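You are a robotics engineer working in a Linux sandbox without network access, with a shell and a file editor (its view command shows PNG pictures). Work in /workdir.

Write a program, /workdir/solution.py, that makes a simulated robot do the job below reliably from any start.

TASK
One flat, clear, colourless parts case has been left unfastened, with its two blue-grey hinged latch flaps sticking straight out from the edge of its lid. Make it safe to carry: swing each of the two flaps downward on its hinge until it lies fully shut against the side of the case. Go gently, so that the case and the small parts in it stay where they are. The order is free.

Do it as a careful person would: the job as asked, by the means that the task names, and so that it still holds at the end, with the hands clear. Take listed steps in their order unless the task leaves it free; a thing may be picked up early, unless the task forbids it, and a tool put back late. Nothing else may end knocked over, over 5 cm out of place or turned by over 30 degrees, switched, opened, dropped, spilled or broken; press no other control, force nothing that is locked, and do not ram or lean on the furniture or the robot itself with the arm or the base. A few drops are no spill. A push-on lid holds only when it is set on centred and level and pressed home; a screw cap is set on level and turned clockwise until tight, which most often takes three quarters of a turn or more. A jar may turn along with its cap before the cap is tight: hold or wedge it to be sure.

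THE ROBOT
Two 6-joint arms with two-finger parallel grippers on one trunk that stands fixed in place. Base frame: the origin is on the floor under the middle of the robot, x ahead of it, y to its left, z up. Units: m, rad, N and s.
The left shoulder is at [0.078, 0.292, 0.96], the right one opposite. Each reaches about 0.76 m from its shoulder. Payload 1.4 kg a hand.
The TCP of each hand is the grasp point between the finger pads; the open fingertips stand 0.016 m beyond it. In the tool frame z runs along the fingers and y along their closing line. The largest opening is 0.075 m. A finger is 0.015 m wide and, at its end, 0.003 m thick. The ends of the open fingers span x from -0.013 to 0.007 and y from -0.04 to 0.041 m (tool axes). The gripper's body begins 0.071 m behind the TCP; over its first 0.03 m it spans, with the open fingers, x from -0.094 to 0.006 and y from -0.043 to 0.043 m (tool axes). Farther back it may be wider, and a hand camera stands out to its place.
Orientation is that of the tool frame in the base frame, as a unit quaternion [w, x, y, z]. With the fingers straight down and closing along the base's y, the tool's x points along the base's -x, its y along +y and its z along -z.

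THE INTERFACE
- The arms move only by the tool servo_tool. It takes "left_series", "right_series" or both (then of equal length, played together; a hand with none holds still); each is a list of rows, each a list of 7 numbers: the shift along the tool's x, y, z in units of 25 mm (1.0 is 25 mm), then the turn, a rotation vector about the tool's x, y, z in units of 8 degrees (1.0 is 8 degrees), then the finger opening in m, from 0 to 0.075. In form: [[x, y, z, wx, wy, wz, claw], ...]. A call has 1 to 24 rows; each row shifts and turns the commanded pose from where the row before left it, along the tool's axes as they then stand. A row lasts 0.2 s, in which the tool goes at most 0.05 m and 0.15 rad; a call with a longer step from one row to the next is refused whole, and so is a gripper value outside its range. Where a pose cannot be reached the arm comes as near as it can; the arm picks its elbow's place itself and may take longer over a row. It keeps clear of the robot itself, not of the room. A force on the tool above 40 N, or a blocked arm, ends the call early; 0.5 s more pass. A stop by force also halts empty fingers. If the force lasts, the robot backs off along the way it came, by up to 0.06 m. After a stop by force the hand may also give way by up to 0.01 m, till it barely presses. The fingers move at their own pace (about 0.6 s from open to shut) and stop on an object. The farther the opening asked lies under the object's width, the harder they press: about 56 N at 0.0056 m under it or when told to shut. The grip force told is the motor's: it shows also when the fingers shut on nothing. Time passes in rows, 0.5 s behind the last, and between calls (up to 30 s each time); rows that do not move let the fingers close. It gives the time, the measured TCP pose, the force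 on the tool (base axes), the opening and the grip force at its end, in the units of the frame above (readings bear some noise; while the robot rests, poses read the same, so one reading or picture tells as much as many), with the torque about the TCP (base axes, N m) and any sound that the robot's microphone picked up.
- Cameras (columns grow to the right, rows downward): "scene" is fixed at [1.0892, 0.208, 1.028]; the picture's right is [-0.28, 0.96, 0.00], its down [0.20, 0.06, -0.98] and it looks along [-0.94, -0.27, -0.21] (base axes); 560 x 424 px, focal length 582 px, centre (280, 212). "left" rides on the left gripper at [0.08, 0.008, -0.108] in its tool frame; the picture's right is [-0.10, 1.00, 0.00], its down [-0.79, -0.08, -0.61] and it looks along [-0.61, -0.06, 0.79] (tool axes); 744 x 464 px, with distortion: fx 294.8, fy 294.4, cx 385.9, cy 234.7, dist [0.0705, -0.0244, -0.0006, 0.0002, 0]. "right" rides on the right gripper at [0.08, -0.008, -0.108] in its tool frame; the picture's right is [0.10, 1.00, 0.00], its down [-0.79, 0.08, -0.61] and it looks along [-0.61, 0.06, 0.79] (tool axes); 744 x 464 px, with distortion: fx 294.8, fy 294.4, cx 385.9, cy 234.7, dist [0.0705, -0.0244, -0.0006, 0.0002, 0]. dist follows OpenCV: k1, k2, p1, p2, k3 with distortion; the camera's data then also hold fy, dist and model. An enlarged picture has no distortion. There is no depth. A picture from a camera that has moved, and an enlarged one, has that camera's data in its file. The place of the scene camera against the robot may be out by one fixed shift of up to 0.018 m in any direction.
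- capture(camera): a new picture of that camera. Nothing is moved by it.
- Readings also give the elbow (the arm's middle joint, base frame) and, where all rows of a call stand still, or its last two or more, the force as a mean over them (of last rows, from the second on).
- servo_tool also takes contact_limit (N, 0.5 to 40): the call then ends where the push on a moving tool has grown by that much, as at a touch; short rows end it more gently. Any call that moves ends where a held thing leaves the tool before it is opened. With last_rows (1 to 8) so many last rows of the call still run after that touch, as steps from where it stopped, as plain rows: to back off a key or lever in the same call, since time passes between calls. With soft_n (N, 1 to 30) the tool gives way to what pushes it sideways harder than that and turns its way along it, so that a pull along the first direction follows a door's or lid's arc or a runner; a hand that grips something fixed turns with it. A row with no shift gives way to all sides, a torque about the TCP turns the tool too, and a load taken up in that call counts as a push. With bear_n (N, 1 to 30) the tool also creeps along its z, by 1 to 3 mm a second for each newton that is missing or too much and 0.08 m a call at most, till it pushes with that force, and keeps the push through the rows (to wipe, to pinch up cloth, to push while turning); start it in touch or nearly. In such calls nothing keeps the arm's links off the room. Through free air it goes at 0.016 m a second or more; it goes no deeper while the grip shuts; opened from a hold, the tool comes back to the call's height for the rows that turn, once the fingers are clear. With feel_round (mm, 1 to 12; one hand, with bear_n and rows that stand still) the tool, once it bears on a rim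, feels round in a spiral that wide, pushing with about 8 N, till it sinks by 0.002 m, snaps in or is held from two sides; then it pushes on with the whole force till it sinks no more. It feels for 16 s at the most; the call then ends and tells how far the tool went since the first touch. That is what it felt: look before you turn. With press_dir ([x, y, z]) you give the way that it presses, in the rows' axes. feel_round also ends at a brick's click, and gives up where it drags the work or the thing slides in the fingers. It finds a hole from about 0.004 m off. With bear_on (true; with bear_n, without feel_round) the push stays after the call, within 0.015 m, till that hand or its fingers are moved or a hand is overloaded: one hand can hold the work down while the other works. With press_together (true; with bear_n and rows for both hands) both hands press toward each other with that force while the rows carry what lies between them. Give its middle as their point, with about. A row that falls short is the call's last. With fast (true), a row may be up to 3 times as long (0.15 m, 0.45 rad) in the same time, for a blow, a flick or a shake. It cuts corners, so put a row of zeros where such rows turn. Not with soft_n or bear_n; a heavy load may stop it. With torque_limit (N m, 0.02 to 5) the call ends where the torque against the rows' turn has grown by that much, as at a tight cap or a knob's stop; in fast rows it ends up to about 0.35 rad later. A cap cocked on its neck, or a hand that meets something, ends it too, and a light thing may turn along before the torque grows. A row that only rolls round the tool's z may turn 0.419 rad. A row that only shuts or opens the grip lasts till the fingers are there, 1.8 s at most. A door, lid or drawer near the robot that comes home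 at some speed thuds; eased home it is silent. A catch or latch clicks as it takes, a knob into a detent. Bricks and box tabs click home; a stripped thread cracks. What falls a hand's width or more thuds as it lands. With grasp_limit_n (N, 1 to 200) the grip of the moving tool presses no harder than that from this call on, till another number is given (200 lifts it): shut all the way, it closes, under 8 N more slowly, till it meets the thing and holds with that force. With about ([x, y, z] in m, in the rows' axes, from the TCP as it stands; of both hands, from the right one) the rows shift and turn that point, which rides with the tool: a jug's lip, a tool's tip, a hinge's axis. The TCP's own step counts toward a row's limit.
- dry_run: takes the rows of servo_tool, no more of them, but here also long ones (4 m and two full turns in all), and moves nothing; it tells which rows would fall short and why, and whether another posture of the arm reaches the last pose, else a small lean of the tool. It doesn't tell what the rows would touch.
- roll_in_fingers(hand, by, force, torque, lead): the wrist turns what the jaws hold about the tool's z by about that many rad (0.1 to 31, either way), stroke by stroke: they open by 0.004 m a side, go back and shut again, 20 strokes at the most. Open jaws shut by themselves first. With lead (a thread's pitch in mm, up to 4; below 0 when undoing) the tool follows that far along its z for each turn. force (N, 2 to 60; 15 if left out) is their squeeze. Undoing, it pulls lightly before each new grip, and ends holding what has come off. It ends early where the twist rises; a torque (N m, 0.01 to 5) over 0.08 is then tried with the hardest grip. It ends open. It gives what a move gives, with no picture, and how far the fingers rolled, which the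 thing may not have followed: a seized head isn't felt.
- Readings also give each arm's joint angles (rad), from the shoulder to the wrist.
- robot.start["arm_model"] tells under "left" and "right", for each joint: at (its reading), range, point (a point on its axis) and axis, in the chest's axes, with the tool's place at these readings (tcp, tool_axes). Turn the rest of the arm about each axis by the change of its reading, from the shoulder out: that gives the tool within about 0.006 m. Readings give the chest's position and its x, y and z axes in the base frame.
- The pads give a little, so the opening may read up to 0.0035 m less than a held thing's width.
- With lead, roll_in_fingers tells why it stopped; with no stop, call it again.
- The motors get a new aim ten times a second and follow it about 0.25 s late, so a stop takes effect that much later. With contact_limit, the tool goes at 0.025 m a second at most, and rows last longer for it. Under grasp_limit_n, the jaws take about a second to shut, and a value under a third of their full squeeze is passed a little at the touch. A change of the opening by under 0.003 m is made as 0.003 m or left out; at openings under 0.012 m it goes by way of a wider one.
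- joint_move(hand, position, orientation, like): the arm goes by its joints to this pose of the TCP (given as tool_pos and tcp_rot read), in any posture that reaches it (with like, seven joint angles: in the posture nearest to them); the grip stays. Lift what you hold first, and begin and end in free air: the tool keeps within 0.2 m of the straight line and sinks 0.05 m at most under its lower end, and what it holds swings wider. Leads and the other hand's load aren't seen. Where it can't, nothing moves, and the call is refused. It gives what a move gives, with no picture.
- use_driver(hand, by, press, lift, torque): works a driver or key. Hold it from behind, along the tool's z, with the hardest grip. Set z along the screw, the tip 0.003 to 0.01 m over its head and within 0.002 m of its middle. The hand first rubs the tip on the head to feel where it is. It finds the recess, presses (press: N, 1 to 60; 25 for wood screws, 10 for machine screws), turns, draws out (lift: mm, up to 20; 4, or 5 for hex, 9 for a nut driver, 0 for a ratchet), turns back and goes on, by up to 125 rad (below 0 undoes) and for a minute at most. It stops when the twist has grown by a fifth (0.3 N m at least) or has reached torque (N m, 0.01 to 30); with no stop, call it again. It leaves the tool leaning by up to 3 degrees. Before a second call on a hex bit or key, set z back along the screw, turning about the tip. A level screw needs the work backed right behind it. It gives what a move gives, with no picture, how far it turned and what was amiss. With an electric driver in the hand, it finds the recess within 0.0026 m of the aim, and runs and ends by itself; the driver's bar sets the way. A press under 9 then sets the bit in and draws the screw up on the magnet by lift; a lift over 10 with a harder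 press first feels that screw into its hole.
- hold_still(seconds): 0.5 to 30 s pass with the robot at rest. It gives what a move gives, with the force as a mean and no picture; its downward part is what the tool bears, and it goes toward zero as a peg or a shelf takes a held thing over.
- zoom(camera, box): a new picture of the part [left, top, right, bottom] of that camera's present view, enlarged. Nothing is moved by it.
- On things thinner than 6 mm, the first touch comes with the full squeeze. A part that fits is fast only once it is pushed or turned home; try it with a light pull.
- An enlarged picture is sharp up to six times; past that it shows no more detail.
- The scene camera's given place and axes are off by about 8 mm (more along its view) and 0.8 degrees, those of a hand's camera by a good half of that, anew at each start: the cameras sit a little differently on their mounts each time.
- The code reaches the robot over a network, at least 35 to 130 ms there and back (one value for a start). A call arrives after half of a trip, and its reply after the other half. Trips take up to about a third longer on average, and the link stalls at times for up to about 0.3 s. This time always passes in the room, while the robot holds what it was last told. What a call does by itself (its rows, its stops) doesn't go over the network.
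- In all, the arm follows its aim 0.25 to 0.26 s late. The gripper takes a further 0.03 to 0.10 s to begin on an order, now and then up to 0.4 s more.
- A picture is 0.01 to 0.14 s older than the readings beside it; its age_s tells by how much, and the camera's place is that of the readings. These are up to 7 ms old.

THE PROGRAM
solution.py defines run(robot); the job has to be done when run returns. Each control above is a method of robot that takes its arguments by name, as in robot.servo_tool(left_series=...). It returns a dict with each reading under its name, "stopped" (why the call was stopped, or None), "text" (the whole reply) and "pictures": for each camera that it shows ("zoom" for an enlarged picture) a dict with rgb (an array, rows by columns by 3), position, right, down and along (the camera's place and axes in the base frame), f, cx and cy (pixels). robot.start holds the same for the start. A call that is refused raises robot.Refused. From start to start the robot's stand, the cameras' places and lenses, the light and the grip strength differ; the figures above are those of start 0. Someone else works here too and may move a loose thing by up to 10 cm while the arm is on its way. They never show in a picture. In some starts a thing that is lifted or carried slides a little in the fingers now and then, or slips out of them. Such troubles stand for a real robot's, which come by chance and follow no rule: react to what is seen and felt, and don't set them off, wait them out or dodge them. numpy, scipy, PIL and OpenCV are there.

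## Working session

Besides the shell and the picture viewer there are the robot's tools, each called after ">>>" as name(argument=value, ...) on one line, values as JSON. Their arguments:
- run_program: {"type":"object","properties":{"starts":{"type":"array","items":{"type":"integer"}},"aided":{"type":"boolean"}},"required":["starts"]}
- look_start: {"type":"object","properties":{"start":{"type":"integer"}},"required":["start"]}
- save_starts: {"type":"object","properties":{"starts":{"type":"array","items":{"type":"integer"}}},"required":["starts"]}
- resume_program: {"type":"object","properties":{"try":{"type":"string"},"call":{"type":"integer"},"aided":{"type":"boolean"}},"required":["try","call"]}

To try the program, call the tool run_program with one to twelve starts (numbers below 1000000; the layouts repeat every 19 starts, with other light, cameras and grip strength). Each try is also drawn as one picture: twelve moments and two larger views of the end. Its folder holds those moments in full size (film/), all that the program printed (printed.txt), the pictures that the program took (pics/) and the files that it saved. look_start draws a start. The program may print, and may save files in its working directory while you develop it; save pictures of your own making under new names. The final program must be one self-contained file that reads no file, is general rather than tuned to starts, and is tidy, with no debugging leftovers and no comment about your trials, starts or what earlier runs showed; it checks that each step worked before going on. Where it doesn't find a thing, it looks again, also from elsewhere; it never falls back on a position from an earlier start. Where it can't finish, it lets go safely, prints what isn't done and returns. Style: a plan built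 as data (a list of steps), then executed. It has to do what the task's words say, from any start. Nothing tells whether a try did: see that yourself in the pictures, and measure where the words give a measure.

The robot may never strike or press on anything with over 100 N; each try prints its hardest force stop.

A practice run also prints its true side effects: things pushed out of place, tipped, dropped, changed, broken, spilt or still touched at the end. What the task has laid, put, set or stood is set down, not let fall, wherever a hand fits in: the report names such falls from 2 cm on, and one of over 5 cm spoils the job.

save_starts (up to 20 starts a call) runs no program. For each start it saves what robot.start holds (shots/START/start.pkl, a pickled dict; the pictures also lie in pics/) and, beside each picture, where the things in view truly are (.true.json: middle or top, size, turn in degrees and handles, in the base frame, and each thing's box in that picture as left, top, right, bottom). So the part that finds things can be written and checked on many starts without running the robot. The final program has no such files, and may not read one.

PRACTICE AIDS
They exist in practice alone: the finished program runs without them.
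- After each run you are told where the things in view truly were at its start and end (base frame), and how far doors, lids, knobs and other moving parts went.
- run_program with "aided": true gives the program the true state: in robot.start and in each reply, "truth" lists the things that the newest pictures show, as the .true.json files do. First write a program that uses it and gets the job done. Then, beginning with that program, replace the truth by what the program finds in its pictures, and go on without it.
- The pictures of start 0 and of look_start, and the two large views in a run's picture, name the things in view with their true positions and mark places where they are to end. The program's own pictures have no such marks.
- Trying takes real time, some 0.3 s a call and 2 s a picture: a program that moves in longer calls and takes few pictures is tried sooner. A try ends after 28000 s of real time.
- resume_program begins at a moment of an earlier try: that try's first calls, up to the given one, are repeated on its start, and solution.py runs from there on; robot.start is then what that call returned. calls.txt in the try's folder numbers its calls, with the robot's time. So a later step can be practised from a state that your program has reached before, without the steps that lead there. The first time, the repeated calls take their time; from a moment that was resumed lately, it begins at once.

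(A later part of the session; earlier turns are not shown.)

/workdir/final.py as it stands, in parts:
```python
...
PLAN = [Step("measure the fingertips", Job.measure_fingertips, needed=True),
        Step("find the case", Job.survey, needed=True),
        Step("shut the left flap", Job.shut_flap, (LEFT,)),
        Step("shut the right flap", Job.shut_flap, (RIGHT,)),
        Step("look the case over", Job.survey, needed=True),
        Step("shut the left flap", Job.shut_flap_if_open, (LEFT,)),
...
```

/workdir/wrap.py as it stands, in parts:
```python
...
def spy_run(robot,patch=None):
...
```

>>> run_program(starts=[3012,4517,7781,12345,23456,40404,77777,123456,314159,555555,808080,999983])

```text
start 3012: the program ran to its end; ended at 69 s after 68 calls; force stops 0; side effects: none; picture: runs/014_start3012/film.png
truly, at the start (base frame, m): upper clear parts case left latch middle [0.676, 0.03, 0.797], turned to 90.0 degrees (shut 0.0, open 90.0); upper clear parts case right latch middle [0.676, -0.131, 0.797], turned to 90.0 degrees (shut 0.0, open 90.0); wheel hex middle [0.725, 0.066, 0.756], turned -105.0 degrees; wheel hex middle [0.723, 0.034, 0.756], turned -113.0 degrees; wheel hex middle [0.749, 0.049, 0.756], turned -104.0 degrees; wheel hex middle [0.725, -0.033, 0.756], turned -96.0 degrees; wheel hex middle [0.723, -0.065, 0.756], turned -80.0 degrees; wheel hex middle [0.749, -0.05, 0.756], turned -98.0 degrees
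truly, at the end (base frame, m): upper clear parts case left latch middle [0.683, 0.03, 0.783], turned to 0.0 degrees (shut 0.0, open 90.0); upper clear parts case right latch middle [0.683, -0.131, 0.783], turned to 0.1 degrees (shut 0.0, open 90.0); brass pinion middle [0.723, -0.165, 0.757], turned -98.0 degrees; brass pinion middle [0.725, -0.133, 0.757], turned -71.0 degrees; brass pinion middle [0.749, -0.15, 0.757], turned -97.0 degrees; wheel hex middle [0.725, 0.066, 0.756], turned -105.0 degrees; wheel hex middle [0.723, -0.065, 0.756], turned -80.0 degrees; wheel hex middle [0.723, 0.034, 0.756], turned -113.0 degrees; wheel hex middle [0.725, -0.033, 0.756], turned -96.0 degrees; wheel hex middle [0.749, 0.049, 0.756], turned -104.0 degrees; wheel hex middle [0.749, -0.05, 0.756], turned -98.0 degrees; upper clear parts case lid middle [0.78, -0.05, 0.794], turned to -0.0 degrees (shut 0.0, open 115.0)
truly, parts that move: upper clear parts case left latch turns from 0 (shut) to 90 (open) degrees: 90 at the start, 0 to 90 on the way, 0 at the end; upper clear parts case right latch turns from 0 (shut) to 90 (open) degrees: 90 at the start, 0.1 to 90 on the way, 0.1 at the end; upper clear parts case lid turns from 0 (shut) to 115 (open) degrees: -0 at the start, -0 to -0 on the way, -0 at the end; servo spline turns from -60 (shut) to 60 (open) degrees: -0 at the start, -0 to -0 on the way, -0 at the end
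Both flaps are shut.

start 4517: the program ran to its end; ended at 65 s after 67 calls; force stops 0; side effects: none; picture: runs/014_start4517/film.png
truly, at the start (base frame, m): upper clear parts case left latch middle [0.676, 0.08, 0.797], turned to 90.0 degrees (shut 0.0, open 90.0); upper clear parts case right latch middle [0.676, -0.081, 0.797], turned to 90.0 degrees (shut 0.0, open 90.0)
truly, at the end (base frame, m): upper clear parts case left latch middle [0.683, 0.08, 0.783], turned to 0.0 degrees (shut 0.0, open 90.0); upper clear parts case right latch middle [0.683, -0.081, 0.783], turned to 0.1 degrees (shut 0.0, open 90.0); brass pinion middle [0.723, -0.115, 0.757], turned -98.0 degrees; wheel hex middle [0.725, 0.116, 0.756], turned -105.0 degrees; wheel hex middle [0.723, 0.084, 0.756], turned -113.0 degrees; brass pinion middle [0.725, -0.083, 0.757], turned -71.0 degrees; wheel hex middle [0.749, 0.099, 0.756], turned -104.0 degrees; brass pinion middle [0.749, -0.1, 0.757], turned -97.0 degrees; wheel hex middle [0.723, -0.015, 0.756], turned -80.0 degrees; wheel hex middle [0.725, 0.017, 0.756], turned -96.0 degrees
truly, parts that move: upper clear parts case left latch turns from 0 (shut) to 90 (open) degrees: 90 at the start, 0 to 90 on the way, 0 at the end; upper clear parts case right latch turns from 0 (shut) to 90 (open) degrees: 90 at the start, 0.1 to 90 on the way, 0.1 at the end; upper clear parts case lid turns from 0 (shut) to 115 (open) degrees: -0 at the start, -0 to -0 on the way, -0 at the end; servo spline turns from -60 (shut) to 60 (open) degrees: -0 at the start, -0 to -0 on the way, -0 at the end
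Both flaps are shut.

start 7781: the program ran to its end; ended at 68 s after 69 calls; force stops 0; side effects: none; picture: runs/014_start7781/film.png
truly, at the start (base frame, m): upper clear parts case left latch middle [0.676, 0.03, 0.797], turned to 90.0 degrees (shut 0.0, open 90.0); upper clear parts case right latch middle [0.676, -0.131, 0.797], turned to 90.0 degrees (shut 0.0, open 90.0)
truly, at the end (base frame, m): upper clear parts case left latch middle [0.683, 0.03, 0.783], turned to 0.0 degrees (shut 0.0, open 90.0); upper clear parts case right latch middle [0.683, -0.131, 0.783], turned to 0.1 degrees (shut 0.0, open 90.0); brass pinion middle [0.723, -0.165, 0.757], turned -98.0 degrees; brass pinion middle [0.725, -0.133, 0.757], turned -71.0 degrees; brass pinion middle [0.749, -0.15, 0.757], turned -97.0 degrees; wheel hex middle [0.723, -0.065, 0.756], turned -80.0 degrees; wheel hex middle [0.725, 0.066, 0.756], turned -105.0 degrees; wheel hex middle [0.723, 0.034, 0.756], turned -113.0 degrees; wheel hex middle [0.725, -0.033, 0.756], turned -96.0 degrees; wheel hex middle [0.749, -0.05, 0.756], turned -98.0 degrees; wheel hex middle [0.749, 0.049, 0.756], turned -104.0 degrees; upper clear parts case lid middle [0.78, -0.05, 0.794], turned to -0.0 degrees (shut 0.0, open 115.0)
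truly, parts that move: upper clear parts case left latch turns from 0 (shut) to 90 (open) degrees: 90 at the start, 0 to 90 on the way, 0 at the end; upper clear parts case right latch turns from 0 (shut) to 90 (open) degrees: 90 at the start, 0.1 to 90 on the way, 0.1 at the end; upper clear parts case lid turns from 0 (shut) to 115 (open) degrees: -0 at the start, -0 to -0 on the way, -0 at the end; servo spline turns from -60 (shut) to 60 (open) degrees: -0 at the start, -0 to -0 on the way, -0 at the end
Both flaps are shut.

start 12345: the program ran to its end; ended at 862 s after 515 calls; force stops 0; side effects: none; picture: runs/014_start12345/film.png
truly, at the start (base frame, m): upper clear parts case left latch middle [0.676, 0.08, 0.797], turned to 90.0 degrees (shut 0.0, open 90.0); upper clear parts case right latch middle [0.676, -0.08, 0.797], turned to 90.0 degrees (shut 0.0, open 90.0); brass pinion middle [0.723, -0.114, 0.757], turned -98.0 degrees; brass pinion middle [0.725, -0.082, 0.757], turned -71.0 degrees; brass pinion middle [0.749, -0.099, 0.757], turned -97.0 degrees; wheel hex middle [0.723, -0.015, 0.756], turned -80.0 degrees; wheel hex middle [0.725, 0.017, 0.756], turned -96.0 degrees; wheel hex middle [0.725, 0.116, 0.756], turned -105.0 degrees; wheel hex middle [0.723, 0.084, 0.756], turned -113.0 degrees; wheel hex middle [0.749, 0.0, 0.756], turned -98.0 degrees
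truly, at the end (base frame, m): upper clear parts case left latch middle [0.685, 0.081, 0.79], turned to -0.0 degrees (shut 0.0, open 90.0); upper clear parts case right latch middle [0.678, -0.08, 0.805], turned to 90.0 degrees (shut 0.0, open 90.0); brass pinion middle [0.724, -0.114, 0.757], turned -98.0 degrees; wheel hex middle [0.727, 0.117, 0.756], turned -105.0 degrees; wheel hex middle [0.725, 0.085, 0.756], turned -113.0 degrees; brass pinion middle [0.726, -0.082, 0.757], turned -71.0 degrees; brass pinion middle [0.75, -0.099, 0.757], turned -97.0 degrees; wheel hex middle [0.751, 0.099, 0.756], turned -105.0 degrees; wheel hex middle [0.725, -0.015, 0.756], turned -80.0 degrees; wheel hex middle [0.727, 0.017, 0.756], turned -97.0 degrees
truly, parts that move: upper clear parts case left latch turns from 0 (shut) to 90 (open) degrees: 90 at the start, -0 to 90 on the way, -0 at the end; upper clear parts case right latch turns from 0 (shut) to 90 (open) degrees: 90 at the start, 90 to 90 on the way, 90 at the end; upper clear parts case lid turns from 0 (shut) to 115 (open) degrees: -0 at the start, -0 to 2.6 on the way, 2.3 at the end; servo spline turns from -60 (shut) to 60 (open) degrees: -0 at the start, -0 to -0 on the way, -0 at the end
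Not done: shut the left flap; shut the right flap

start 23456: the program ran to its end; ended at 65 s after 67 calls; force stops 0; side effects: none; picture: runs/014_start23456/film.png
truly, at the start (base frame, m): upper clear parts case left latch middle [0.676, 0.03, 0.797], turned to 90.0 degrees (shut 0.0, open 90.0); upper clear parts case right latch middle [0.676, -0.131, 0.797], turned to 90.0 degrees (shut 0.0, open 90.0); wheel hex middle [0.725, 0.066, 0.756], turned -105.0 degrees; wheel hex middle [0.723, 0.034, 0.756], turned -113.0 degrees; wheel hex middle [0.749, 0.049, 0.756], turned -104.0 degrees; wheel hex middle [0.725, -0.033, 0.756], turned -96.0 degrees; wheel hex middle [0.723, -0.065, 0.756], turned -80.0 degrees
truly, at the end (base frame, m): upper clear parts case left latch middle [0.683, 0.03, 0.783], turned to 0.0 degrees (shut 0.0, open 90.0); upper clear parts case right latch middle [0.683, -0.131, 0.783], turned to 0.1 degrees (shut 0.0, open 90.0); brass pinion middle [0.723, -0.165, 0.757], turned -98.0 degrees; brass pinion middle [0.725, -0.133, 0.757], turned -71.0 degrees; brass pinion middle [0.749, -0.15, 0.757], turned -97.0 degrees; wheel hex middle [0.723, -0.065, 0.756], turned -80.0 degrees; wheel hex middle [0.725, 0.066, 0.756], turned -105.0 degrees; wheel hex middle [0.725, -0.033, 0.756], turned -96.0 degrees; wheel hex middle [0.723, 0.034, 0.756], turned -113.0 degrees; wheel hex middle [0.749, -0.05, 0.756], turned -98.0 degrees; wheel hex middle [0.749, 0.049, 0.756], turned -104.0 degrees; upper clear parts case lid middle [0.78, -0.05, 0.794], turned to -0.0 degrees (shut 0.0, open 115.0)
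truly, parts that move: upper clear parts case left latch turns from 0 (shut) to 90 (open) degrees: 90 at the start, 0 to 90 on the way, 0 at the end; upper clear parts case right latch turns from 0 (shut) to 90 (open) degrees: 90 at the start, 0.1 to 90 on the way, 0.1 at the end; upper clear parts case lid turns from 0 (shut) to 115 (open) degrees: -0 at the start, -0 to -0 on the way, -0 at the end; servo spline turns from -60 (shut) to 60 (open) degrees: -0 at the start, -0 to -0 on the way, -0 at the end
Both flaps are shut.

start 40404: the program ran to its end; ended at 65 s after 68 calls; force stops 0; side effects: none; picture: runs/014_start40404/film.png
truly, at the start (base frame, m): upper clear parts case left latch middle [0.676, 0.03, 0.797], turned to 90.0 degrees (shut 0.0, open 90.0); upper clear parts case right latch middle [0.676, -0.131, 0.797], turned to 90.0 degrees (shut 0.0, open 90.0)
truly, at the end (base frame, m): upper clear parts case left latch middle [0.683, 0.03, 0.783], turned to 0.0 degrees (shut 0.0, open 90.0); upper clear parts case right latch middle [0.683, -0.131, 0.783], turned to 0.1 degrees (shut 0.0, open 90.0); brass pinion middle [0.723, -0.165, 0.757], turned -98.0 degrees; brass pinion middle [0.725, -0.133, 0.757], turned -71.0 degrees; brass pinion middle [0.749, -0.15, 0.757], turned -97.0 degrees; wheel hex middle [0.723, -0.065, 0.756], turned -80.0 degrees; wheel hex middle [0.725, 0.066, 0.756], turned -105.0 degrees; wheel hex middle [0.723, 0.034, 0.756], turned -113.0 degrees; wheel hex middle [0.725, -0.033, 0.756], turned -96.0 degrees; wheel hex middle [0.749, -0.05, 0.756], turned -98.0 degrees; wheel hex middle [0.749, 0.049, 0.756], turned -104.0 degrees; upper clear parts case lid middle [0.78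, -0.05, 0.794], turned to -0.0 degrees (shut 0.0, open 115.0)
truly, parts that move: upper clear parts case left latch turns from 0 (shut) to 90 (open) degrees: 90 at the start, 0 to 90 on the way, 0 at the end; upper clear parts case right latch turns from 0 (shut) to 90 (open) degrees: 90 at the start, 0.1 to 90 on the way, 0.1 at the end; upper clear parts case lid turns from 0 (shut) to 115 (open) degrees: -0 at the start, -0 to -0 on the way, -0 at the end; servo spline turns from -60 (shut) to 60 (open) degrees: -0 at the start, -0 to -0 on the way, -0 at the end
Both flaps are shut.

start 77777: the program ran to its end; ended at 67 s after 70 calls; force stops 0; side effects: none; picture: runs/014_start77777/film.png
truly, at the start (base frame, m): upper clear parts case left latch middle [0.676, 0.03, 0.797], turned to 90.0 degrees (shut 0.0, open 90.0); upper clear parts case right latch middle [0.676, -0.131, 0.797], turned to 90.0 degrees (shut 0.0, open 90.0); brass pinion middle [0.723, -0.165, 0.757], turned -98.0 degrees; brass pinion middle [0.725, -0.133, 0.757], turned -71.0 degrees; brass pinion middle [0.749, -0.15, 0.757], turned -97.0 degrees; wheel hex middle [0.723, -0.065, 0.756], turned -80.0 degrees; wheel hex middle [0.725, -0.033, 0.756], turned -96.0 degrees; wheel hex middle [0.749, -0.05, 0.756], turned -98.0 degrees; upper clear parts case lid middle [0.78, -0.05, 0.794], turned to -0.0 degrees (shut 0.0, open 115.0); wheel hex middle [0.723, 0.034, 0.756], turned -113.0 degrees; upper clear parts case middle [0.778, -0.05, 0.77], turned -90.0 degrees; cream spur gear middle [0.822, -0.15, 0.757], turned -90.0 degrees
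truly, at the end (base frame, m): upper clear parts case left latch middle [0.685, 0.029, 0.783], turned to -0.0 degrees (shut 0.0, open 90.0); upper clear parts case right latch middle [0.687, -0.132, 0.783], turned to -0.0 degrees (shut 0.0, open 90.0); brass pinion middle [0.726, -0.165, 0.757], turned -97.0 degrees; brass pinion middle [0.728, -0.133, 0.757], turned -70.0 degrees; brass pinion middle [0.752, -0.15, 0.757], turned -96.0 degrees; wheel hex middle [0.726, 0.065, 0.756], turned -104.0 degrees; wheel hex middle [0.726, -0.066, 0.756], turned -79.0 degrees; wheel hex middle [0.724, 0.033, 0.756], turned -112.0 degrees; wheel hex middle [0.727, -0.034, 0.756], turned -96.0 degrees; wheel hex middle [0.75, 0.049, 0.756], turned -103.0 degrees; wheel hex middle [0.751, -0.051, 0.756], turned -97.0 degrees; upper clear parts case lid middle [0.783, -0.05, 0.794], turned to -0.0 degrees (shut 0.0, open 115.0)
truly, parts that move: upper clear parts case left latch turns from 0 (shut) to 90 (open) degrees: 90 at the start, 0 to 90 on the way, -0 at the end; upper clear parts case right latch turns from 0 (shut) to 90 (open) degrees: 90 at the start, -0 to 90 on the way, -0 at the end; upper clear parts case lid turns from 0 (shut) to 115 (open) degrees: -0 at the start, -0 to 0.2 on the way, -0 at the end; servo spline turns from -60 (shut) to 60 (open) degrees: -0 at the start, -0 to -0 on the way, -0 at the end
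Both flaps are shut.

start 123456: the program ran to its end; ended at 69 s after 71 calls; force stops 0; side effects: none; picture: runs/014_start123456/film.png
truly, at the start (base frame, m): upper clear parts case left latch middle [0.676, 0.03, 0.797], turned to 90.0 degrees (shut 0.0, open 90.0); upper clear parts case right latch middle [0.676, -0.131, 0.797], turned to 90.0 degrees (shut 0.0, open 90.0)
truly, at the end (base frame, m): upper clear parts case left latch middle [0.683, 0.03, 0.783], turned to 0.0 degrees (shut 0.0, open 90.0); upper clear parts case right latch middle [0.683, -0.131, 0.783], turned to 0.1 degrees (shut 0.0, open 90.0); brass pinion middle [0.723, -0.165, 0.757], turned -98.0 degrees; brass pinion middle [0.725, -0.133, 0.757], turned -71.0 degrees; brass pinion middle [0.749, -0.15, 0.757], turned -97.0 degrees; wheel hex middle [0.725, 0.066, 0.756], turned -105.0 degrees; wheel hex middle [0.723, -0.065, 0.756], turned -80.0 degrees; wheel hex middle [0.723, 0.034, 0.756], turned -113.0 degrees; wheel hex middle [0.725, -0.033, 0.756], turned -96.0 degrees; wheel hex middle [0.749, 0.049, 0.756], turned -104.0 degrees; wheel hex middle [0.749, -0.05, 0.756], turned -98.0 degrees; upper clear parts case lid middle [0.78, -0.05, 0.794], turned to -0.0 degrees (shut 0.0, open 115.0)
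truly, parts that move: upper clear parts case left latch turns from 0 (shut) to 90 (open) degrees: 90 at the start, 0 to 90 on the way, 0 at the end; upper clear parts case right latch turns from 0 (shut) to 90 (open) degrees: 90 at the start, 0.1 to 90 on the way, 0.1 at the end; upper clear parts case lid turns from 0 (shut) to 115 (open) degrees: -0 at the start, -0 to -0 on the way, -0 at the end; servo spline turns from -60 (shut) to 60 (open) degrees: -0 at the start, -0 to -0 on the way, -0 at the end
Both flaps are shut.

start 314159: the program ran to its end; ended at 72 s after 76 calls; force stops 0; side effects: none; picture: runs/014_start314159/film.png
truly, at the start (base frame, m): upper clear parts case left latch middle [0.676, 0.03, 0.797], turned to 90.0 degrees (shut 0.0, open 90.0); upper clear parts case right latch middle [0.676, -0.131, 0.797], turned to 90.0 degrees (shut 0.0, open 90.0); brass pinion middle [0.723, -0.165, 0.757], turned -98.0 degrees; brass pinion middle [0.725, -0.133, 0.757], turned -71.0 degrees; wheel hex middle [0.723, -0.065, 0.756], turned -80.0 degrees; wheel hex middle [0.725, -0.033, 0.756], turned -96.0 degrees; wheel hex middle [0.725, 0.066, 0.756], turned -105.0 degrees; wheel hex middle [0.723, 0.034, 0.756], turned -113.0 degrees; brass pinion middle [0.749, -0.15, 0.757], turned -97.0 degrees; wheel hex middle [0.749, -0.05, 0.756], turned -98.0 degrees
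truly, at the end (base frame, m): upper clear parts case left latch middle [0.683, 0.03, 0.783], turned to 0.0 degrees (shut 0.0, open 90.0); upper clear parts case right latch middle [0.683, -0.131, 0.783], turned to 0.1 degrees (shut 0.0, open 90.0); brass pinion middle [0.723, -0.165, 0.757], turned -98.0 degrees; brass pinion middle [0.725, -0.133, 0.757], turned -71.0 degrees; brass pinion middle [0.749, -0.15, 0.757], turned -97.0 degrees; wheel hex middle [0.725, 0.066, 0.756], turned -105.0 degrees; wheel hex middle [0.723, -0.065, 0.756], turned -80.0 degrees; wheel hex middle [0.723, 0.034, 0.756], turned -113.0 degrees; wheel hex middle [0.725, -0.033, 0.756], turned -96.0 degrees; wheel hex middle [0.749, 0.049, 0.756], turned -104.0 degrees; wheel hex middle [0.749, -0.05, 0.756], turned -98.0 degrees; upper clear parts case lid middle [0.78, -0.05, 0.794], turned to -0.0 degrees (shut 0.0, open 115.0)
truly, parts that move: upper clear parts case left latch turns from 0 (shut) to 90 (open) degrees: 90 at the start, 0 to 90 on the way, 0 at the end; upper clear parts case right latch turns from 0 (shut) to 90 (open) degrees: 90 at the start, 0.1 to 90 on the way, 0.1 at the end; upper clear parts case lid turns from 0 (shut) to 115 (open) degrees: -0 at the start, -0 to -0 on the way, -0 at the end; servo spline turns from -60 (shut) to 60 (open) degrees: -0 at the start, -0 to -0 on the way, -0 at the end
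Both flaps are shut.

start 555555: the program ran to its end; ended at 67 s after 69 calls; force stops 0; side effects: none; picture: runs/014_start555555/film.png
truly, at the start (base frame, m): upper clear parts case left latch middle [0.676, 0.08, 0.797], turned to 90.0 degrees (shut 0.0, open 90.0); upper clear parts case right latch middle [0.676, -0.081, 0.797], turned to 90.0 degrees (shut 0.0, open 90.0)
truly, at the end (base frame, m): upper clear parts case left latch middle [0.683, 0.08, 0.783], turned to 0.0 degrees (shut 0.0, open 90.0); upper clear parts case right latch middle [0.683, -0.081, 0.783], turned to 0.1 degrees (shut 0.0, open 90.0); brass pinion middle [0.723, -0.115, 0.757], turned -98.0 degrees; wheel hex middle [0.725, 0.116, 0.756], turned -105.0 degrees; wheel hex middle [0.723, 0.084, 0.756], turned -113.0 degrees; brass pinion middle [0.725, -0.083, 0.757], turned -71.0 degrees; brass pinion middle [0.749, -0.1, 0.757], turned -97.0 degrees; wheel hex middle [0.749, 0.099, 0.756], turned -104.0 degrees; wheel hex middle [0.723, -0.015, 0.756], turned -80.0 degrees; wheel hex middle [0.725, 0.017, 0.756], turned -96.0 degrees
truly, parts that move: upper clear parts case left latch turns from 0 (shut) to 90 (open) degrees: 90 at the start, 0 to 90 on the way, 0 at the end; upper clear parts case right latch turns from 0 (shut) to 90 (open) degrees: 90 at the start, 0.1 to 90 on the way, 0.1 at the end; upper clear parts case lid turns from 0 (shut) to 115 (open) degrees: -0 at the start, -0 to -0 on the way, -0 at the end; servo spline turns from -60 (shut) to 60 (open) degrees: -0 at the start, -0 to -0 on the way, -0 at the end
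Both flaps are shut.

start 808080: the program ran to its end; ended at 69 s after 69 calls; force stops 0; side effects: none; picture: runs/014_start808080/film.png
truly, at the start (base frame, m): upper clear parts case left latch middle [0.676, 0.03, 0.797], turned to 90.0 degrees (shut 0.0, open 90.0); upper clear parts case right latch middle [0.676, -0.13, 0.797], turned to 90.0 degrees (shut 0.0, open 90.0); brass pinion middle [0.723, -0.164, 0.757], turned -98.0 degrees; brass pinion middle [0.725, -0.132, 0.757], turned -71.0 degrees
truly, at the end (base frame, m): upper clear parts case left latch middle [0.683, 0.03, 0.783], turned to 0.0 degrees (shut 0.0, open 90.0); upper clear parts case right latch middle [0.683, -0.13, 0.783], turned to 0.1 degrees (shut 0.0, open 90.0); brass pinion middle [0.723, -0.164, 0.757], turned -98.0 degrees; brass pinion middle [0.725, -0.132, 0.757], turned -71.0 degrees; brass pinion middle [0.749, -0.149, 0.757], turned -97.0 degrees; wheel hex middle [0.723, -0.065, 0.756], turned -80.0 degrees; wheel hex middle [0.725, 0.066, 0.756], turned -105.0 degrees; wheel hex middle [0.723, 0.034, 0.756], turned -113.0 degrees; wheel hex middle [0.725, -0.033, 0.756], turned -96.0 degrees; wheel hex middle [0.749, 0.049, 0.756], turned -104.0 degrees; wheel hex middle [0.749, -0.05, 0.756], turned -98.0 degrees; upper clear parts case lid middle [0.78, -0.05, 0.794], turned to -0.0 degrees (shut 0.0, open 115.0)
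truly, parts that move: upper clear parts case left latch turns from 0 (shut) to 90 (open) degrees: 90 at the start, 0 to 90 on the way, 0 at the end; upper clear parts case right latch turns from 0 (shut) to 90 (open) degrees: 90 at the start, 0.1 to 90 on the way, 0.1 at the end; upper clear parts case lid turns from 0 (shut) to 115 (open) degrees: -0 at the start, -0 to -0 on the way, -0 at the end; servo spline turns from -60 (shut) to 60 (open) degrees: -0 at the start, -0 to -0 on the way, -0 at the end
Both flaps are shut.

start 999983: the program ran to its end; ended at 64 s after 66 calls; force stops 0; side effects: none; picture: runs/014_start999983/film.png
truly, at the start (base frame, m): upper clear parts case left latch middle [0.676, 0.03, 0.797], turned to 90.0 degrees (shut 0.0, open 90.0); upper clear parts case right latch middle [0.676, -0.131, 0.797], turned to 90.0 degrees (shut 0.0, open 90.0); wheel hex middle [0.725, 0.066, 0.756], turned -105.0 degrees; wheel hex middle [0.723, 0.034, 0.756], turned -113.0 degrees; wheel hex middle [0.749, 0.049, 0.756], turned -104.0 degrees; wheel hex middle [0.725, -0.033, 0.756], turned -96.0 degrees
truly, at the end (base frame, m): upper clear parts case left latch middle [0.683, 0.03, 0.783], turned to 0.0 degrees (shut 0.0, open 90.0); upper clear parts case right latch middle [0.683, -0.131, 0.783], turned to 0.1 degrees (shut 0.0, open 90.0); brass pinion middle [0.723, -0.165, 0.757], turned -98.0 degrees; brass pinion middle [0.725, -0.133, 0.757], turned -71.0 degrees; brass pinion middle [0.749, -0.15, 0.757], turned -97.0 degrees; wheel hex middle [0.725, 0.066, 0.756], turned -105.0 degrees; wheel hex middle [0.723, -0.065, 0.756], turned -80.0 degrees; wheel hex middle [0.723, 0.034,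 0.756], turned -113.0 degrees; wheel hex middle [0.725, -0.033, 0.756], turned -96.0 degrees; wheel hex middle [0.749, 0.049, 0.756], turned -104.0 degrees; wheel hex middle [0.749, -0.05, 0.756], turned -98.0 degrees; upper clear parts case lid middle [0.78, -0.05, 0.794], turned to -0.0 degrees (shut 0.0, open 115.0)
truly, parts that move: upper clear parts case left latch turns from 0 (shut) to 90 (open) degrees: 90 at the start, 0 to 90 on the way, 0 at the end; upper clear parts case right latch turns from 0 (shut) to 90 (open) degrees: 90 at the start, 0.1 to 90 on the way, 0.1 at the end; upper clear parts case lid turns from 0 (shut) to 115 (open) degrees: -0 at the start, -0 to -0 on the way, -0 at the end; servo spline turns from -60 (shut) to 60 (open) degrees: -0 at the start, -0 to -0 on the way, -0 at the end
Both flaps are shut.
```

View /workdir/runs/014_start12345/film.png

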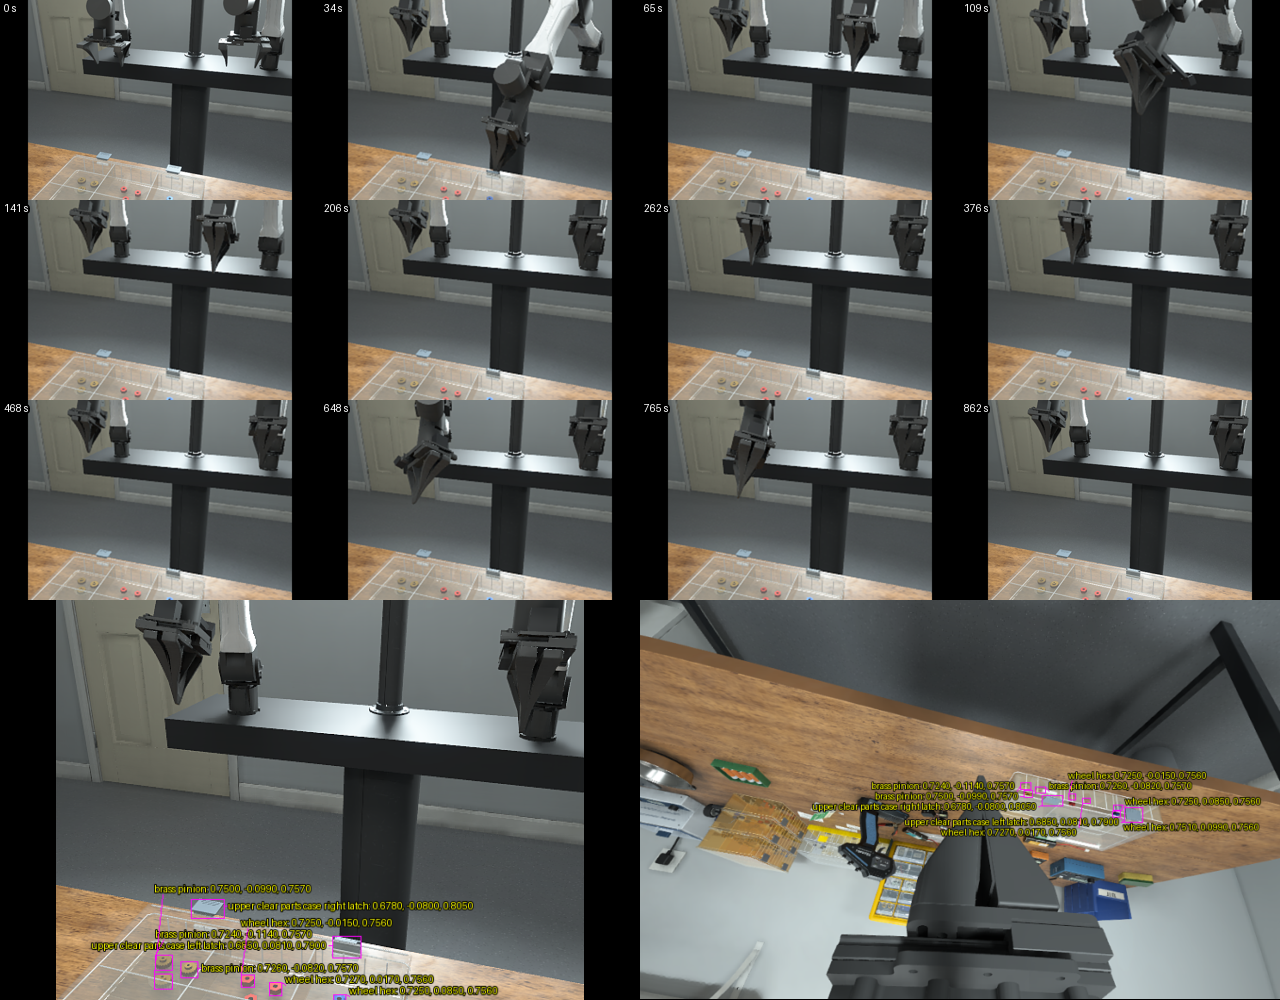

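```bash
cd /workdir && ls runs/014_start12345 runs/014_start12345/pics | head -60; head -90 runs/014_start12345/calls.txt; cat wrap.py; cat rep.py; ls
```

```text
runs/014_start12345:
calls.txt
film
film.png
pics
printed.txt
solution.py

runs/014_start12345/pics:
000_left.json
000_left.png
000_right.json
000_right.png
000_scene.json
000_scene.png
002_zoom.json
002_zoom.png
004_zoom.json
004_zoom.png
008_zoom.json
008_zoom.png
010_zoom.json
010_zoom.png
013_right.json
013_right.png
018_left.json
018_left.png
021_left.json
021_left.png
049_left.json
049_left.png
052_left.json
052_left.png
055_left.json
055_left.png
057_left.json
057_left.png
065_left.json
065_left.png
069_left.json
069_left.png
072_left.json
072_left.png
074_left.json
074_left.png
077_left.json
077_left.png
081_right.json
081_right.png
084_right.json
084_right.png
091_left.json
091_left.png
093_left.json
093_left.png
095_left.json
095_left.png
098_left.json
098_left.png
106_left.json
1 2.5 s servo_tool
2 2.6 s zoom
3 3.7 s servo_tool
4 3.8 s zoom
5 5.8 s servo_tool
6 7.9 s servo_tool
7 8.0 s zoom
8 9.0 s servo_tool
9 9.1 s zoom
10 11.6 s servo_tool
11 11.7 s capture
12 13.0 s dry_run
13 14.8 s servo_tool
14 17.8 s servo_tool
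15 17.9 s capture
16 19.1 s dry_run
17 20.1 s servo_tool
18 20.2 s capture
19 21.7 s servo_tool
20 22.6 s servo_tool
21 23.5 s servo_tool
22 24.4 s servo_tool
23 25.2 s servo_tool
24 26.1 s servo_tool
25 26.9 s servo_tool
26 27.7 s servo_tool
27 28.5 s servo_tool
28 29.4 s servo_tool
29 30.2 s servo_tool
30 31.0 s servo_tool
31 31.8 s servo_tool
32 32.6 s servo_tool
33 33.5 s servo_tool
34 34.3 s servo_tool
35 35.1 s servo_tool
36 35.9 s servo_tool
37 36.8 s servo_tool
38 37.6 s servo_tool
39 38.9 s servo_tool
40 39.0 s dry_run
41 40.0 s servo_tool
42 40.1 s capture
43 46.0 s servo_tool
44 46.0 s capture
45 53.0 s servo_tool
46 53.1 s capture
47 57.5 s servo_tool
48 57.6 s capture
49 65.5 s dry_run
50 65.6 s dry_run
51 65.7 s dry_run
52 65.8 s dry_run
53 65.9 s dry_run
54 68.4 s servo_tool
55 68.5 s capture
56 72.9 s dry_run
57 75.1 s servo_tool
58 75.2 s capture
59 78.0 s servo_tool
60 78.1 s capture
61 81.9 s servo_tool
62 82.0 s capture
63 85.4 s servo_tool
64 85.5 s capture
65 94.8 s servo_tool
66 96.6 s servo_tool
67 96.7 s capture
68 100.8 s servo_tool
69 101.0 s capture
70 103.5 s dry_run
71 103.6 s dry_run
72 103.8 s dry_run
73 105.8 s servo_tool
74 109.0 s servo_tool
75 109.1 s capture
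76 111.4 s servo_tool
77 111.5 s capture
78 114.0 s servo_tool
79 114.1 s capture
80 117.5 s servo_tool
81 117.6 s capture
82 121.5 s dry_run
83 121.6 s dry_run
84 121.7 s dry_run
85 121.8 s dry_run
86 121.9 s dry_run
87 124.3 s servo_tool
88 124.4 s capture
89 128.8 s dry_run
90 131.1 s servo_tool
import sys;sys.path.insert(0,'/workdir')
import pickle,numpy as np,final,time
class Spy:
    def __init__(s,robot):
        s._r=robot;s.start=robot.start;s.Refused=robot.Refused;s.log=[('start',{},robot.start)]
    def __getattr__(s,n):
        f=getattr(s._r,n)
        def g(**k):
            r=f(**k);s.log.append((n,k,r));return r
        return g
def spy_run(robot,patch=None):
    S=Spy(robot)
    def note(cls,name):
        f=getattr(cls,name)
        def g(self,*a):
            S.log.append(('>'+name,a if name!='take' else (),None));t=time.process_time();r=f(self,*a)
            arm=getattr(self,'working',self)
            S.log.append(('<'+name,dict(ret=r,arm=arm.name,shift=arm.fingertip_shift,tilt=arm.tilt,case=getattr(self,'case',None) and self.case.state,cpu=time.process_time()-t),None));return r
        setattr(cls,name,g)
    for n in('observe','stroke','choose_posture','hover'):note(final.Job,n)
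    note(final.Arm,'measure_fingertips')
    if patch:patch(final,S)
    try:final.run(S)
    finally:pickle.dump(S.log,open('log.pkl','wb'))
import sys,glob,pickle,numpy as np
from final import *
from devlib import pose
np.set_printoptions(precision=1,suppress=True,linewidth=200)
def truth(r): return {t['name'].split()[-2]:t for t in (r or {}).get('truth',[]) if 'latch' in t['name']}
def report(d,verbose):
    log=pickle.load(open(d+'/log.pkl','rb'));line=d[5:]+' ';sh={};case=None;stroke=None;nz=0;extra=[]
    for n,k,r in log:
        if n=='zoom':nz+=1
        if n=='<measure_fingertips':sh[k['arm']]=k['shift'];line+='%s%d%s '%(k['arm'][0],nz,k['shift']*1e3);nz=0
        if n=='<observe':
            arm=k['arm'];old=case
            if k['ret']:case=Case(k['case']);line+='o%d,%d '%tuple(np.round(np.degrees(case.angles)))
            else:line+='MISS '
        if n=='<choose_posture' and k['ret']!=POSTURES[0]:line+='P%s%s '%(k['arm'][0],k['ret'])
        if n=='<hover' and not k['ret']:line+='HOVERFAIL '
        if n=='>stroke':stroke=[];flap=k[0]
        if n=='servo_tool':
            if r['stopped']:line+='STOP(%s) '%r['stopped']
            if 'out of reach' in r['text']:line+='REACH '
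            if stroke is not None:
                p,R=pose(r,arm);rel=case.axes.T@(p+R@(NOSE+sh[arm])-case.spot(flap,0,0))*1e3
                t=truth(r).get(('left','right')[flap],{}).get('now')
                stroke.append((-rel[0],rel[2],rel[1],t,r.get('heard'),np.array(r[arm+'_force'])))
        if n=='<stroke':
            s=stroke[:-1];line+='[%s n%d end %.1f,%.1f y%.0f %s out@hinge %.1f..%.1f] '%(arm[0],len(s),s[-1][0],s[-1][1],s[-1][2],s[-1][4],min([x[0] for x in s if -3<x[1]<20] or [0]),max([x[0] for x in s if -3<x[1]<20] or [0]))
            extra.append('    '+' '.join('%.0f,%.0f%s'%(x[0],x[1],'' if x[3] is None or x[3]==90 else ':%d'%x[3]) for x in stroke));stroke=None
    print(line,open(d+'/printed.txt').read().strip())
    if verbose:print('\n'.join(extra))
for d in sorted(glob.glob('runs/%s_*'%sys.argv[1]),key=lambda d:int(d.split('start')[1])):report(d,len(sys.argv)>2)
__pycache__
an1.py
ba.py
collect.py
cue.py
devlib.py
final.py
final_v1.py
fits.pkl
kin.py
lg.py
miss.py
mont.py
pics
rep.py
runs
sep.pkl
shots
solution.py
start0
t1.py
t10.py
t11.py
t12.py
t2.py
t3.py
t4.py
t5.py
t6.py
t7.py
t8.py
t9.py
tabulate.py
vis.py
wrap.py
```

```bash
cd /workdir && cp final.py final_v2.py && cat > solution.py <<'E'
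import sys;sys.path.insert(0,'/workdir')
from wrap import spy_run
def patch(final,S):
    final.MOST_ROUNDS=2
    final.PLAN[:]=final.PLAN[:4]
def run(robot): spy_run(robot,patch)
E
cat devlib.py; cat miss.py; cat t6.py; cat t11.py
```

```text
import numpy as np, pickle, cv2
from scipy.spatial.transform import Rotation as Ro
np.set_printoptions(precision=4,suppress=True,linewidth=160)
DOWN=np.diag([-1.,1,-1])
def ori(lean,yaw=0,roll=0):
    return Ro.from_euler('z',yaw,degrees=True).as_matrix()@Ro.from_euler('y',-lean,degrees=True).as_matrix()@DOWN@Ro.from_euler('z',roll,degrees=True).as_matrix()
def pose(r,h):
    w,x,y,z=r[h+'_tcp_rot'];return np.array(r[h+'_tool_pos'],float),Ro.from_quat([x,y,z,w]).as_matrix()
class Dev:
    def __init__(s,robot):
        s.r=robot;s.last=robot.start;s.log=[];s.cmd={h:pose(robot.start,h) for h in('left','right')};s.claw={'left':.075,'right':.075}
        s.keep('start',robot.start)
    def keep(s,tag,r):
        s.log.append((tag,r));return r
    def save(s):
        pickle.dump(s.log,open('log.pkl','wb'))
    def rows(s,h,p1,R1,n,claw):
        p0,R0=s.cmd[h];rv=Ro.from_matrix(R0.T@R1).as_rotvec()/n;out=[];R=R0
        for i in range(n):
            out.append([float(v) for v in [*(R.T@(p1-p0)/n/.025),*(rv/np.radians(8)),claw]]);R=R@Ro.from_rotvec(rv).as_matrix()
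        return out
    def go(s,tag,step=.03,**T):
        kw={k:T.pop(k) for k in list(T) if k not in('left','right')}
        n=1
        for h,t in T.items():
            p0,R0=s.cmd[h]
            n=max(n,int(np.ceil(np.linalg.norm(t[0]-p0)/step)),int(np.ceil(Ro.from_matrix(R0.T@t[1]).magnitude()/.12)))
        n=min(n,24)
        for h,t in T.items():
            if len(t)>2:s.claw[h]=t[2]
            kw[h+'_series']=s.rows(h,np.array(t[0]),t[1],n,s.claw[h])
        r=s.r.servo_tool(**kw);s.last=r;s.keep(tag,r)
        for h,t in T.items():
            s.cmd[h]=(np.array(t[0],float),t[1]);p,R=pose(r,h)
            print(tag,h,'t',r['clock'],'cmd',np.array(t[0]),'err mm',np.round(1e3*(p-t[0]),1),'rot',np.round(np.degrees(Ro.from_matrix(R@t[1].T).as_rotvec()),1),'F',r[h+'_force'],'w',r[h+'_gripper_width'],r['stopped'],list(r.get('pictures',{})),[l for l in r['text'].split('\n') if 'sound' in l.lower() or 'click' in l.lower()])
        return r
def flaps(r):
    return {t['name'].split()[-2]:t for t in r['truth'] if 'latch' in t['name']}
def tr(r):
    out=[]
    for t in r.get('truth',[]):
        if 'latch' in t['name']:out.append((t['name'].split()[-2],t['now'],t['pivot']))
        elif t['name'].endswith('case'):out.append(('case',t['centre'],t['yaw'],t['tilt']))
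    print('     TRUTH',sorted(out))
def project(pic,P):
    d=np.atleast_2d(P)-pic['position'];z=d@pic['along'];x=d@pic['right']/z;y=d@pic['down']/z
    if 'dist' in pic:
        k1,k2,p1,p2,k3=pic['dist'];r=x*x+y*y;g=1+k1*r+k2*r*r
        x,y=x*g+2*p1*x*y+p2*(r+2*x*x),y*g+p1*(r+2*y*y)+2*p2*x*y
    return np.stack([pic['cx']+pic['f']*x,pic['cy']+pic.get('fy',pic['f'])*y],-1)
def box(c,w):
    h=w*464/744;x=np.clip(c[0]-w/2,0,744-w);y=np.clip(c[1]-h/2,0,464-h)
    return [int(x),int(y),int(x+w),int(y+h)]
import sys,glob
from t5 import *
from devlib import pose
ims=[];lab=[]
for d in sorted(glob.glob('runs/%s_*'%sys.argv[1])):
    log=pickle.load(open(d+'/log.pkl','rb'));case=None;tilt={'left':np.zeros(2),'right':np.zeros(2)};sh={}
    for n,k,r in log:
        if n=='servo_tool':mv=r
        if n=='capture':cap=r
        if n=='<measure_fingertips':sh[k['arm']]=k['shift']
        if n=='<observe':
            h=k['arm']
            if not k['ret']:
                p,R=pose(mv,h);P=Picture(pic(cap));e=case and case.tilted(tilt[h],p+R@(NOSE+sh[h]));best=None;print(d,h,p*1e3)
                out=[]
                for g in guess_cases(P,e):
                    c,s=refine(P,g);out.append((s.sum(),c,s))
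                out.sort(key=lambda o:-o[0])
                for _,c,s in out[:3]:print('   ',np.degrees(c.state[3:]),c.origin*1e3,s*100)
                ims.append(draw(P,out[0][1] if out else None,2)[400:928,300:1300]);ims.append(draw(P,None,2)[400:928,300:1300]);lab+=[d]*2
            else:case=Case(k['case']);tilt[h]=k['tilt']
if ims:mont(ims[:8],2,'pics/m.png',.8,lab)
from t4 import *
from devlib import pose
def one(n):
    log=load(n);line=n[4:];T=[];case=None;tilt={'left':np.zeros(2),'right':np.zeros(2)}
    for tag,r in log:
        if 'left_tool_pos' in r:mv=r
        if tag.split()[0] in('survey','look','ready','after'):
            h=tag.split()[1];p,R=pose(mv,h);nose=p+R@NOSE
            P=Picture(pic(r));F=truth(r)
            ang=np.array([F[g]['now'] if g in F else 90 for g in('left','right')])
            e=case and case.tilted(tilt[h],nose)
            t=time.process_time();c=find_case(P,e);T.append(time.process_time()-t)
            line+=f' {tag[:2]}{h[0]}:'+('NONE' if c is None else '%d,%d'%tuple(np.round(np.degrees(c.angles)-ang)))
            if c is not None:
                tilt[h]=c.tilt;new=c.tilted((0,0),nose);i=int(h=='right')
                if case:line+='(%d)'%(1e3*np.linalg.norm(new.spot(i,0,0)-case.spot(i,0,0)))
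                case=new
    return line+' t %.1f %.1f'%(np.mean(T),max(T))
if __name__=='__main__':
    with Pool(2) as p:print('\n'.join(p.map(one,RUNS)))
import sys,glob,pickle,importlib,numpy as np,cv2
from multiprocessing import Pool
from devlib import pose
np.set_printoptions(precision=2,suppress=True,linewidth=170)
def spoil(d,rng):
    x=d['rgb'].astype(np.float32)*np.exp(rng.normal(0,.05,3)+rng.normal(0,.12))
    x=cv2.GaussianBlur(x,(0,0),rng.uniform(.3,.8))+rng.normal(0,rng.uniform(0,3),x.shape)
    return dict(d,rgb=np.clip(x,0,255).astype(np.uint8))
def one(a):
    mod,d,bad=a;F=importlib.import_module(mod);log=pickle.load(open(d+'/log.pkl','rb'));out=[];case=None;tilt={'left':np.zeros(2),'right':np.zeros(2)};sh={};rng=np.random.default_rng(int(d.split('start')[1]));shut=[0,0]
    for n,k,r in log:
        if n=='servo_tool':mv=r
        if n=='capture':cap=r
        if n=='>stroke':shut[k[0]]=1
        if n=='<measure_fingertips':sh[k['arm']]=k['shift']
        if n=='<observe' and k['ret']:
            h=k['arm'];p,R=pose(mv,h);nose=p+R@(F.NOSE+sh[h]);D=cap['pictures'][h];P=F.Picture(spoil(D,rng) if bad else D)
            c=F.find_case(P,case and case.tilted(tilt[h],nose));case=F.Case(k['case']);tilt[h]=k['tilt']
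            out.append((d[5:],len(out),*([np.nan]*6 if c is None else [*(np.degrees(c.angles)-90*(1-np.array(shut))),*F.refine(P,c)[1],1e3*np.linalg.norm(c.tilted((0,0),nose).origin-case.origin)])))
    return out
if __name__=='__main__':
    mod,bad=sys.argv[1],int(sys.argv[2])
    with Pool(2) as p:R=sum(p.map(one,[(mod,d,bad) for d in sorted(glob.glob('runs/%s_*'%sys.argv[3]))]),[])
    A=np.array([r[2:] for r in R]);print(mod,bad,len(A),'none',[r[:2] for r in R if np.isnan(r[2])])
    print(np.nanpercentile(A,[0,3,50,97,100],axis=0))
    for r in R:
        if max(abs(r[2]),abs(r[3]))>4 or min(r[4:7])<.88:print('  ',r[:2],np.array(r[2:]))
```

>>> run_program(starts=[12345,77777], aided=true)

```text
start 12345: the program ran to its end; ended at 64 s after 63 calls; force stops 0; side effects: none; picture: runs/015_start12345/film.png
truly, at the start (base frame, m): upper clear parts case left latch middle [0.676, 0.08, 0.797], turned to 90.0 degrees (shut 0.0, open 90.0); upper clear parts case right latch middle [0.676, -0.08, 0.797], turned to 90.0 degrees (shut 0.0, open 90.0); brass pinion middle [0.723, -0.114, 0.757], turned -98.0 degrees; brass pinion middle [0.725, -0.082, 0.757], turned -71.0 degrees; brass pinion middle [0.749, -0.099, 0.757], turned -97.0 degrees; wheel hex middle [0.723, -0.015, 0.756], turned -80.0 degrees; wheel hex middle [0.725, 0.017, 0.756], turned -96.0 degrees; wheel hex middle [0.725, 0.116, 0.756], turned -105.0 degrees; wheel hex middle [0.723, 0.084, 0.756], turned -113.0 degrees; wheel hex middle [0.749, 0.0, 0.756], turned -98.0 degrees
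truly, at the end (base frame, m): upper clear parts case left latch middle [0.683, 0.08, 0.783], turned to 0.0 degrees (shut 0.0, open 90.0); upper clear parts case right latch middle [0.683, -0.08, 0.783], turned to 0.1 degrees (shut 0.0, open 90.0); wheel hex middle [0.725, 0.116, 0.756], turned -105.0 degrees; brass pinion middle [0.723, -0.114, 0.757], turned -98.0 degrees; wheel hex middle [0.723, 0.084, 0.756], turned -113.0 degrees; brass pinion middle [0.725, -0.082, 0.757], turned -71.0 degrees; wheel hex middle [0.749, 0.099, 0.756], turned -104.0 degrees; brass pinion middle [0.749, -0.099, 0.757], turned -97.0 degrees; wheel hex middle [0.725, 0.017, 0.756], turned -96.0 degrees; wheel hex middle [0.723, -0.015, 0.756], turned -80.0 degrees
truly, parts that move: upper clear parts case left latch turns from 0 (shut) to 90 (open) degrees: 90 at the start, 0 to 90 on the way, 0 at the end; upper clear parts case right latch turns from 0 (shut) to 90 (open) degrees: 90 at the start, 0.1 to 90 on the way, 0.1 at the end; upper clear parts case lid turns from 0 (shut) to 115 (open) degrees: -0 at the start, -0 to -0 on the way, -0 at the end; servo spline turns from -60 (shut) to 60 (open) degrees: -0 at the start, -0 to -0 on the way, -0 at the end
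Both flaps are shut.

start 77777: the program ran to its end; ended at 63 s after 65 calls; force stops 0; side effects: none; picture: runs/015_start77777/film.png
truly, at the start (base frame, m): upper clear parts case left latch middle [0.676, 0.03, 0.797], turned to 90.0 degrees (shut 0.0, open 90.0); upper clear parts case right latch middle [0.676, -0.131, 0.797], turned to 90.0 degrees (shut 0.0, open 90.0); brass pinion middle [0.723, -0.165, 0.757], turned -98.0 degrees; brass pinion middle [0.725, -0.133, 0.757], turned -71.0 degrees; brass pinion middle [0.749, -0.15, 0.757], turned -97.0 degrees; wheel hex middle [0.723, -0.065, 0.756], turned -80.0 degrees; wheel hex middle [0.725, -0.033, 0.756], turned -96.0 degrees; wheel hex middle [0.749, -0.05, 0.756], turned -98.0 degrees; upper clear parts case lid middle [0.78, -0.05, 0.794], turned to -0.0 degrees (shut 0.0, open 115.0); wheel hex middle [0.723, 0.034, 0.756], turned -113.0 degrees; upper clear parts case middle [0.778, -0.05, 0.77], turned -90.0 degrees; cream spur gear middle [0.822, -0.15, 0.757], turned -90.0 degrees
truly, at the end (base frame, m): upper clear parts case left latch middle [0.683, 0.03, 0.783], turned to 0.0 degrees (shut 0.0, open 90.0); upper clear parts case right latch middle [0.683, -0.131, 0.783], turned to 0.1 degrees (shut 0.0, open 90.0); brass pinion middle [0.723, -0.165, 0.757], turned -98.0 degrees; brass pinion middle [0.725, -0.133, 0.757], turned -71.0 degrees; brass pinion middle [0.749, -0.15, 0.757], turned -97.0 degrees; wheel hex middle [0.723, -0.065, 0.756], turned -80.0 degrees; wheel hex middle [0.725, 0.066, 0.756], turned -105.0 degrees; wheel hex middle [0.723, 0.034, 0.756], turned -113.0 degrees; wheel hex middle [0.725, -0.033, 0.756], turned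 -96.0 degrees; wheel hex middle [0.749, -0.05, 0.756], turned -98.0 degrees; wheel hex middle [0.749, 0.049, 0.756], turned -104.0 degrees; upper clear parts case lid middle [0.78, -0.05, 0.794], turned to -0.0 degrees (shut 0.0, open 115.0)
truly, parts that move: upper clear parts case left latch turns from 0 (shut) to 90 (open) degrees: 90 at the start, 0 to 90 on the way, 0 at the end; upper clear parts case right latch turns from 0 (shut) to 90 (open) degrees: 90 at the start, 0.1 to 90 on the way, 0.1 at the end; upper clear parts case lid turns from 0 (shut) to 115 (open) degrees: -0 at the start, -0 to -0 on the way, -0 at the end; servo spline turns from -60 (shut) to 60 (open) degrees: -0 at the start, -0 to -0 on the way, -0 at the end
Both flaps are shut.
```

```bash
cd /workdir && python rep.py 015 v; cat > solution.py <<'E'
import sys;sys.path.insert(0,'/workdir')
import pickle,numpy as np
def run(robot):
    s=robot.start
    print(s['text'][:900])
    for t in s.get('truth',[]):
        if 'latch' in t['name'] or 'lid' in t['name']: print(t)
    r=robot.capture(camera='left');r2=robot.capture(camera='scene')
    pickle.dump((s,r,r2),open('log.pkl','wb'))
E
```

```text
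015_start12345 l2[ 4.5  0.8 -1.2] r2[-0.1  3.8 -1.6] o90,89 o90,90 o90,89 [l n13 end 10.1,-8.4 y-1 click out@hinge 9.7..13.5] o-1,90 o1,90 o1,90 [r n15 end 8.8,-9.7 y0 click out@hinge 10.5..13.0] o0,-1  Both flaps are shut.
    11,49 12,40 12,35 13,29 13,21 13,16 13,13:83 13,10:71 13,7:61 11,3:48 11,3:43 10,-1:31 10,-8:0 42,21:0
    13,43 12,40 12,34 11,30 10,24 8,24 10,16:84 11,13:76 12,9:63 12,3:49 13,-3:40 13,-7:32 14,-12:25 13,-13:17 9,-10:0 36,25:0
015_start77777 l2[ 2.9  0.8 -3.5] r2[ 1.  -2.1  1.6] o89,89 o91,90 o89,88 [l n14 end 10.6,-12.1 y-0 click out@hinge 11.8..13.0] o-1,89 o0,91 o1,90 [r n16 end 8.4,-10.4 y1 click out@hinge 10.7..11.6] o1,-1  Both flaps are shut.
    14,46 11,42 10,37 12,30 11,26 12,20 12,15:87 13,9:64 13,5:55 12,2:46 13,-2:40 12,-6:23 12,-10:18 11,-12:0 41,20:0
    14,42 11,42 8,40 11,30 11,24 12,20 11,15:87 11,12:77 11,7:57 11,3:50 12,-0:43 13,-5:35 13,-9:25 14,-15:21 12,-15:15 8,-10:0 36,24:0
```

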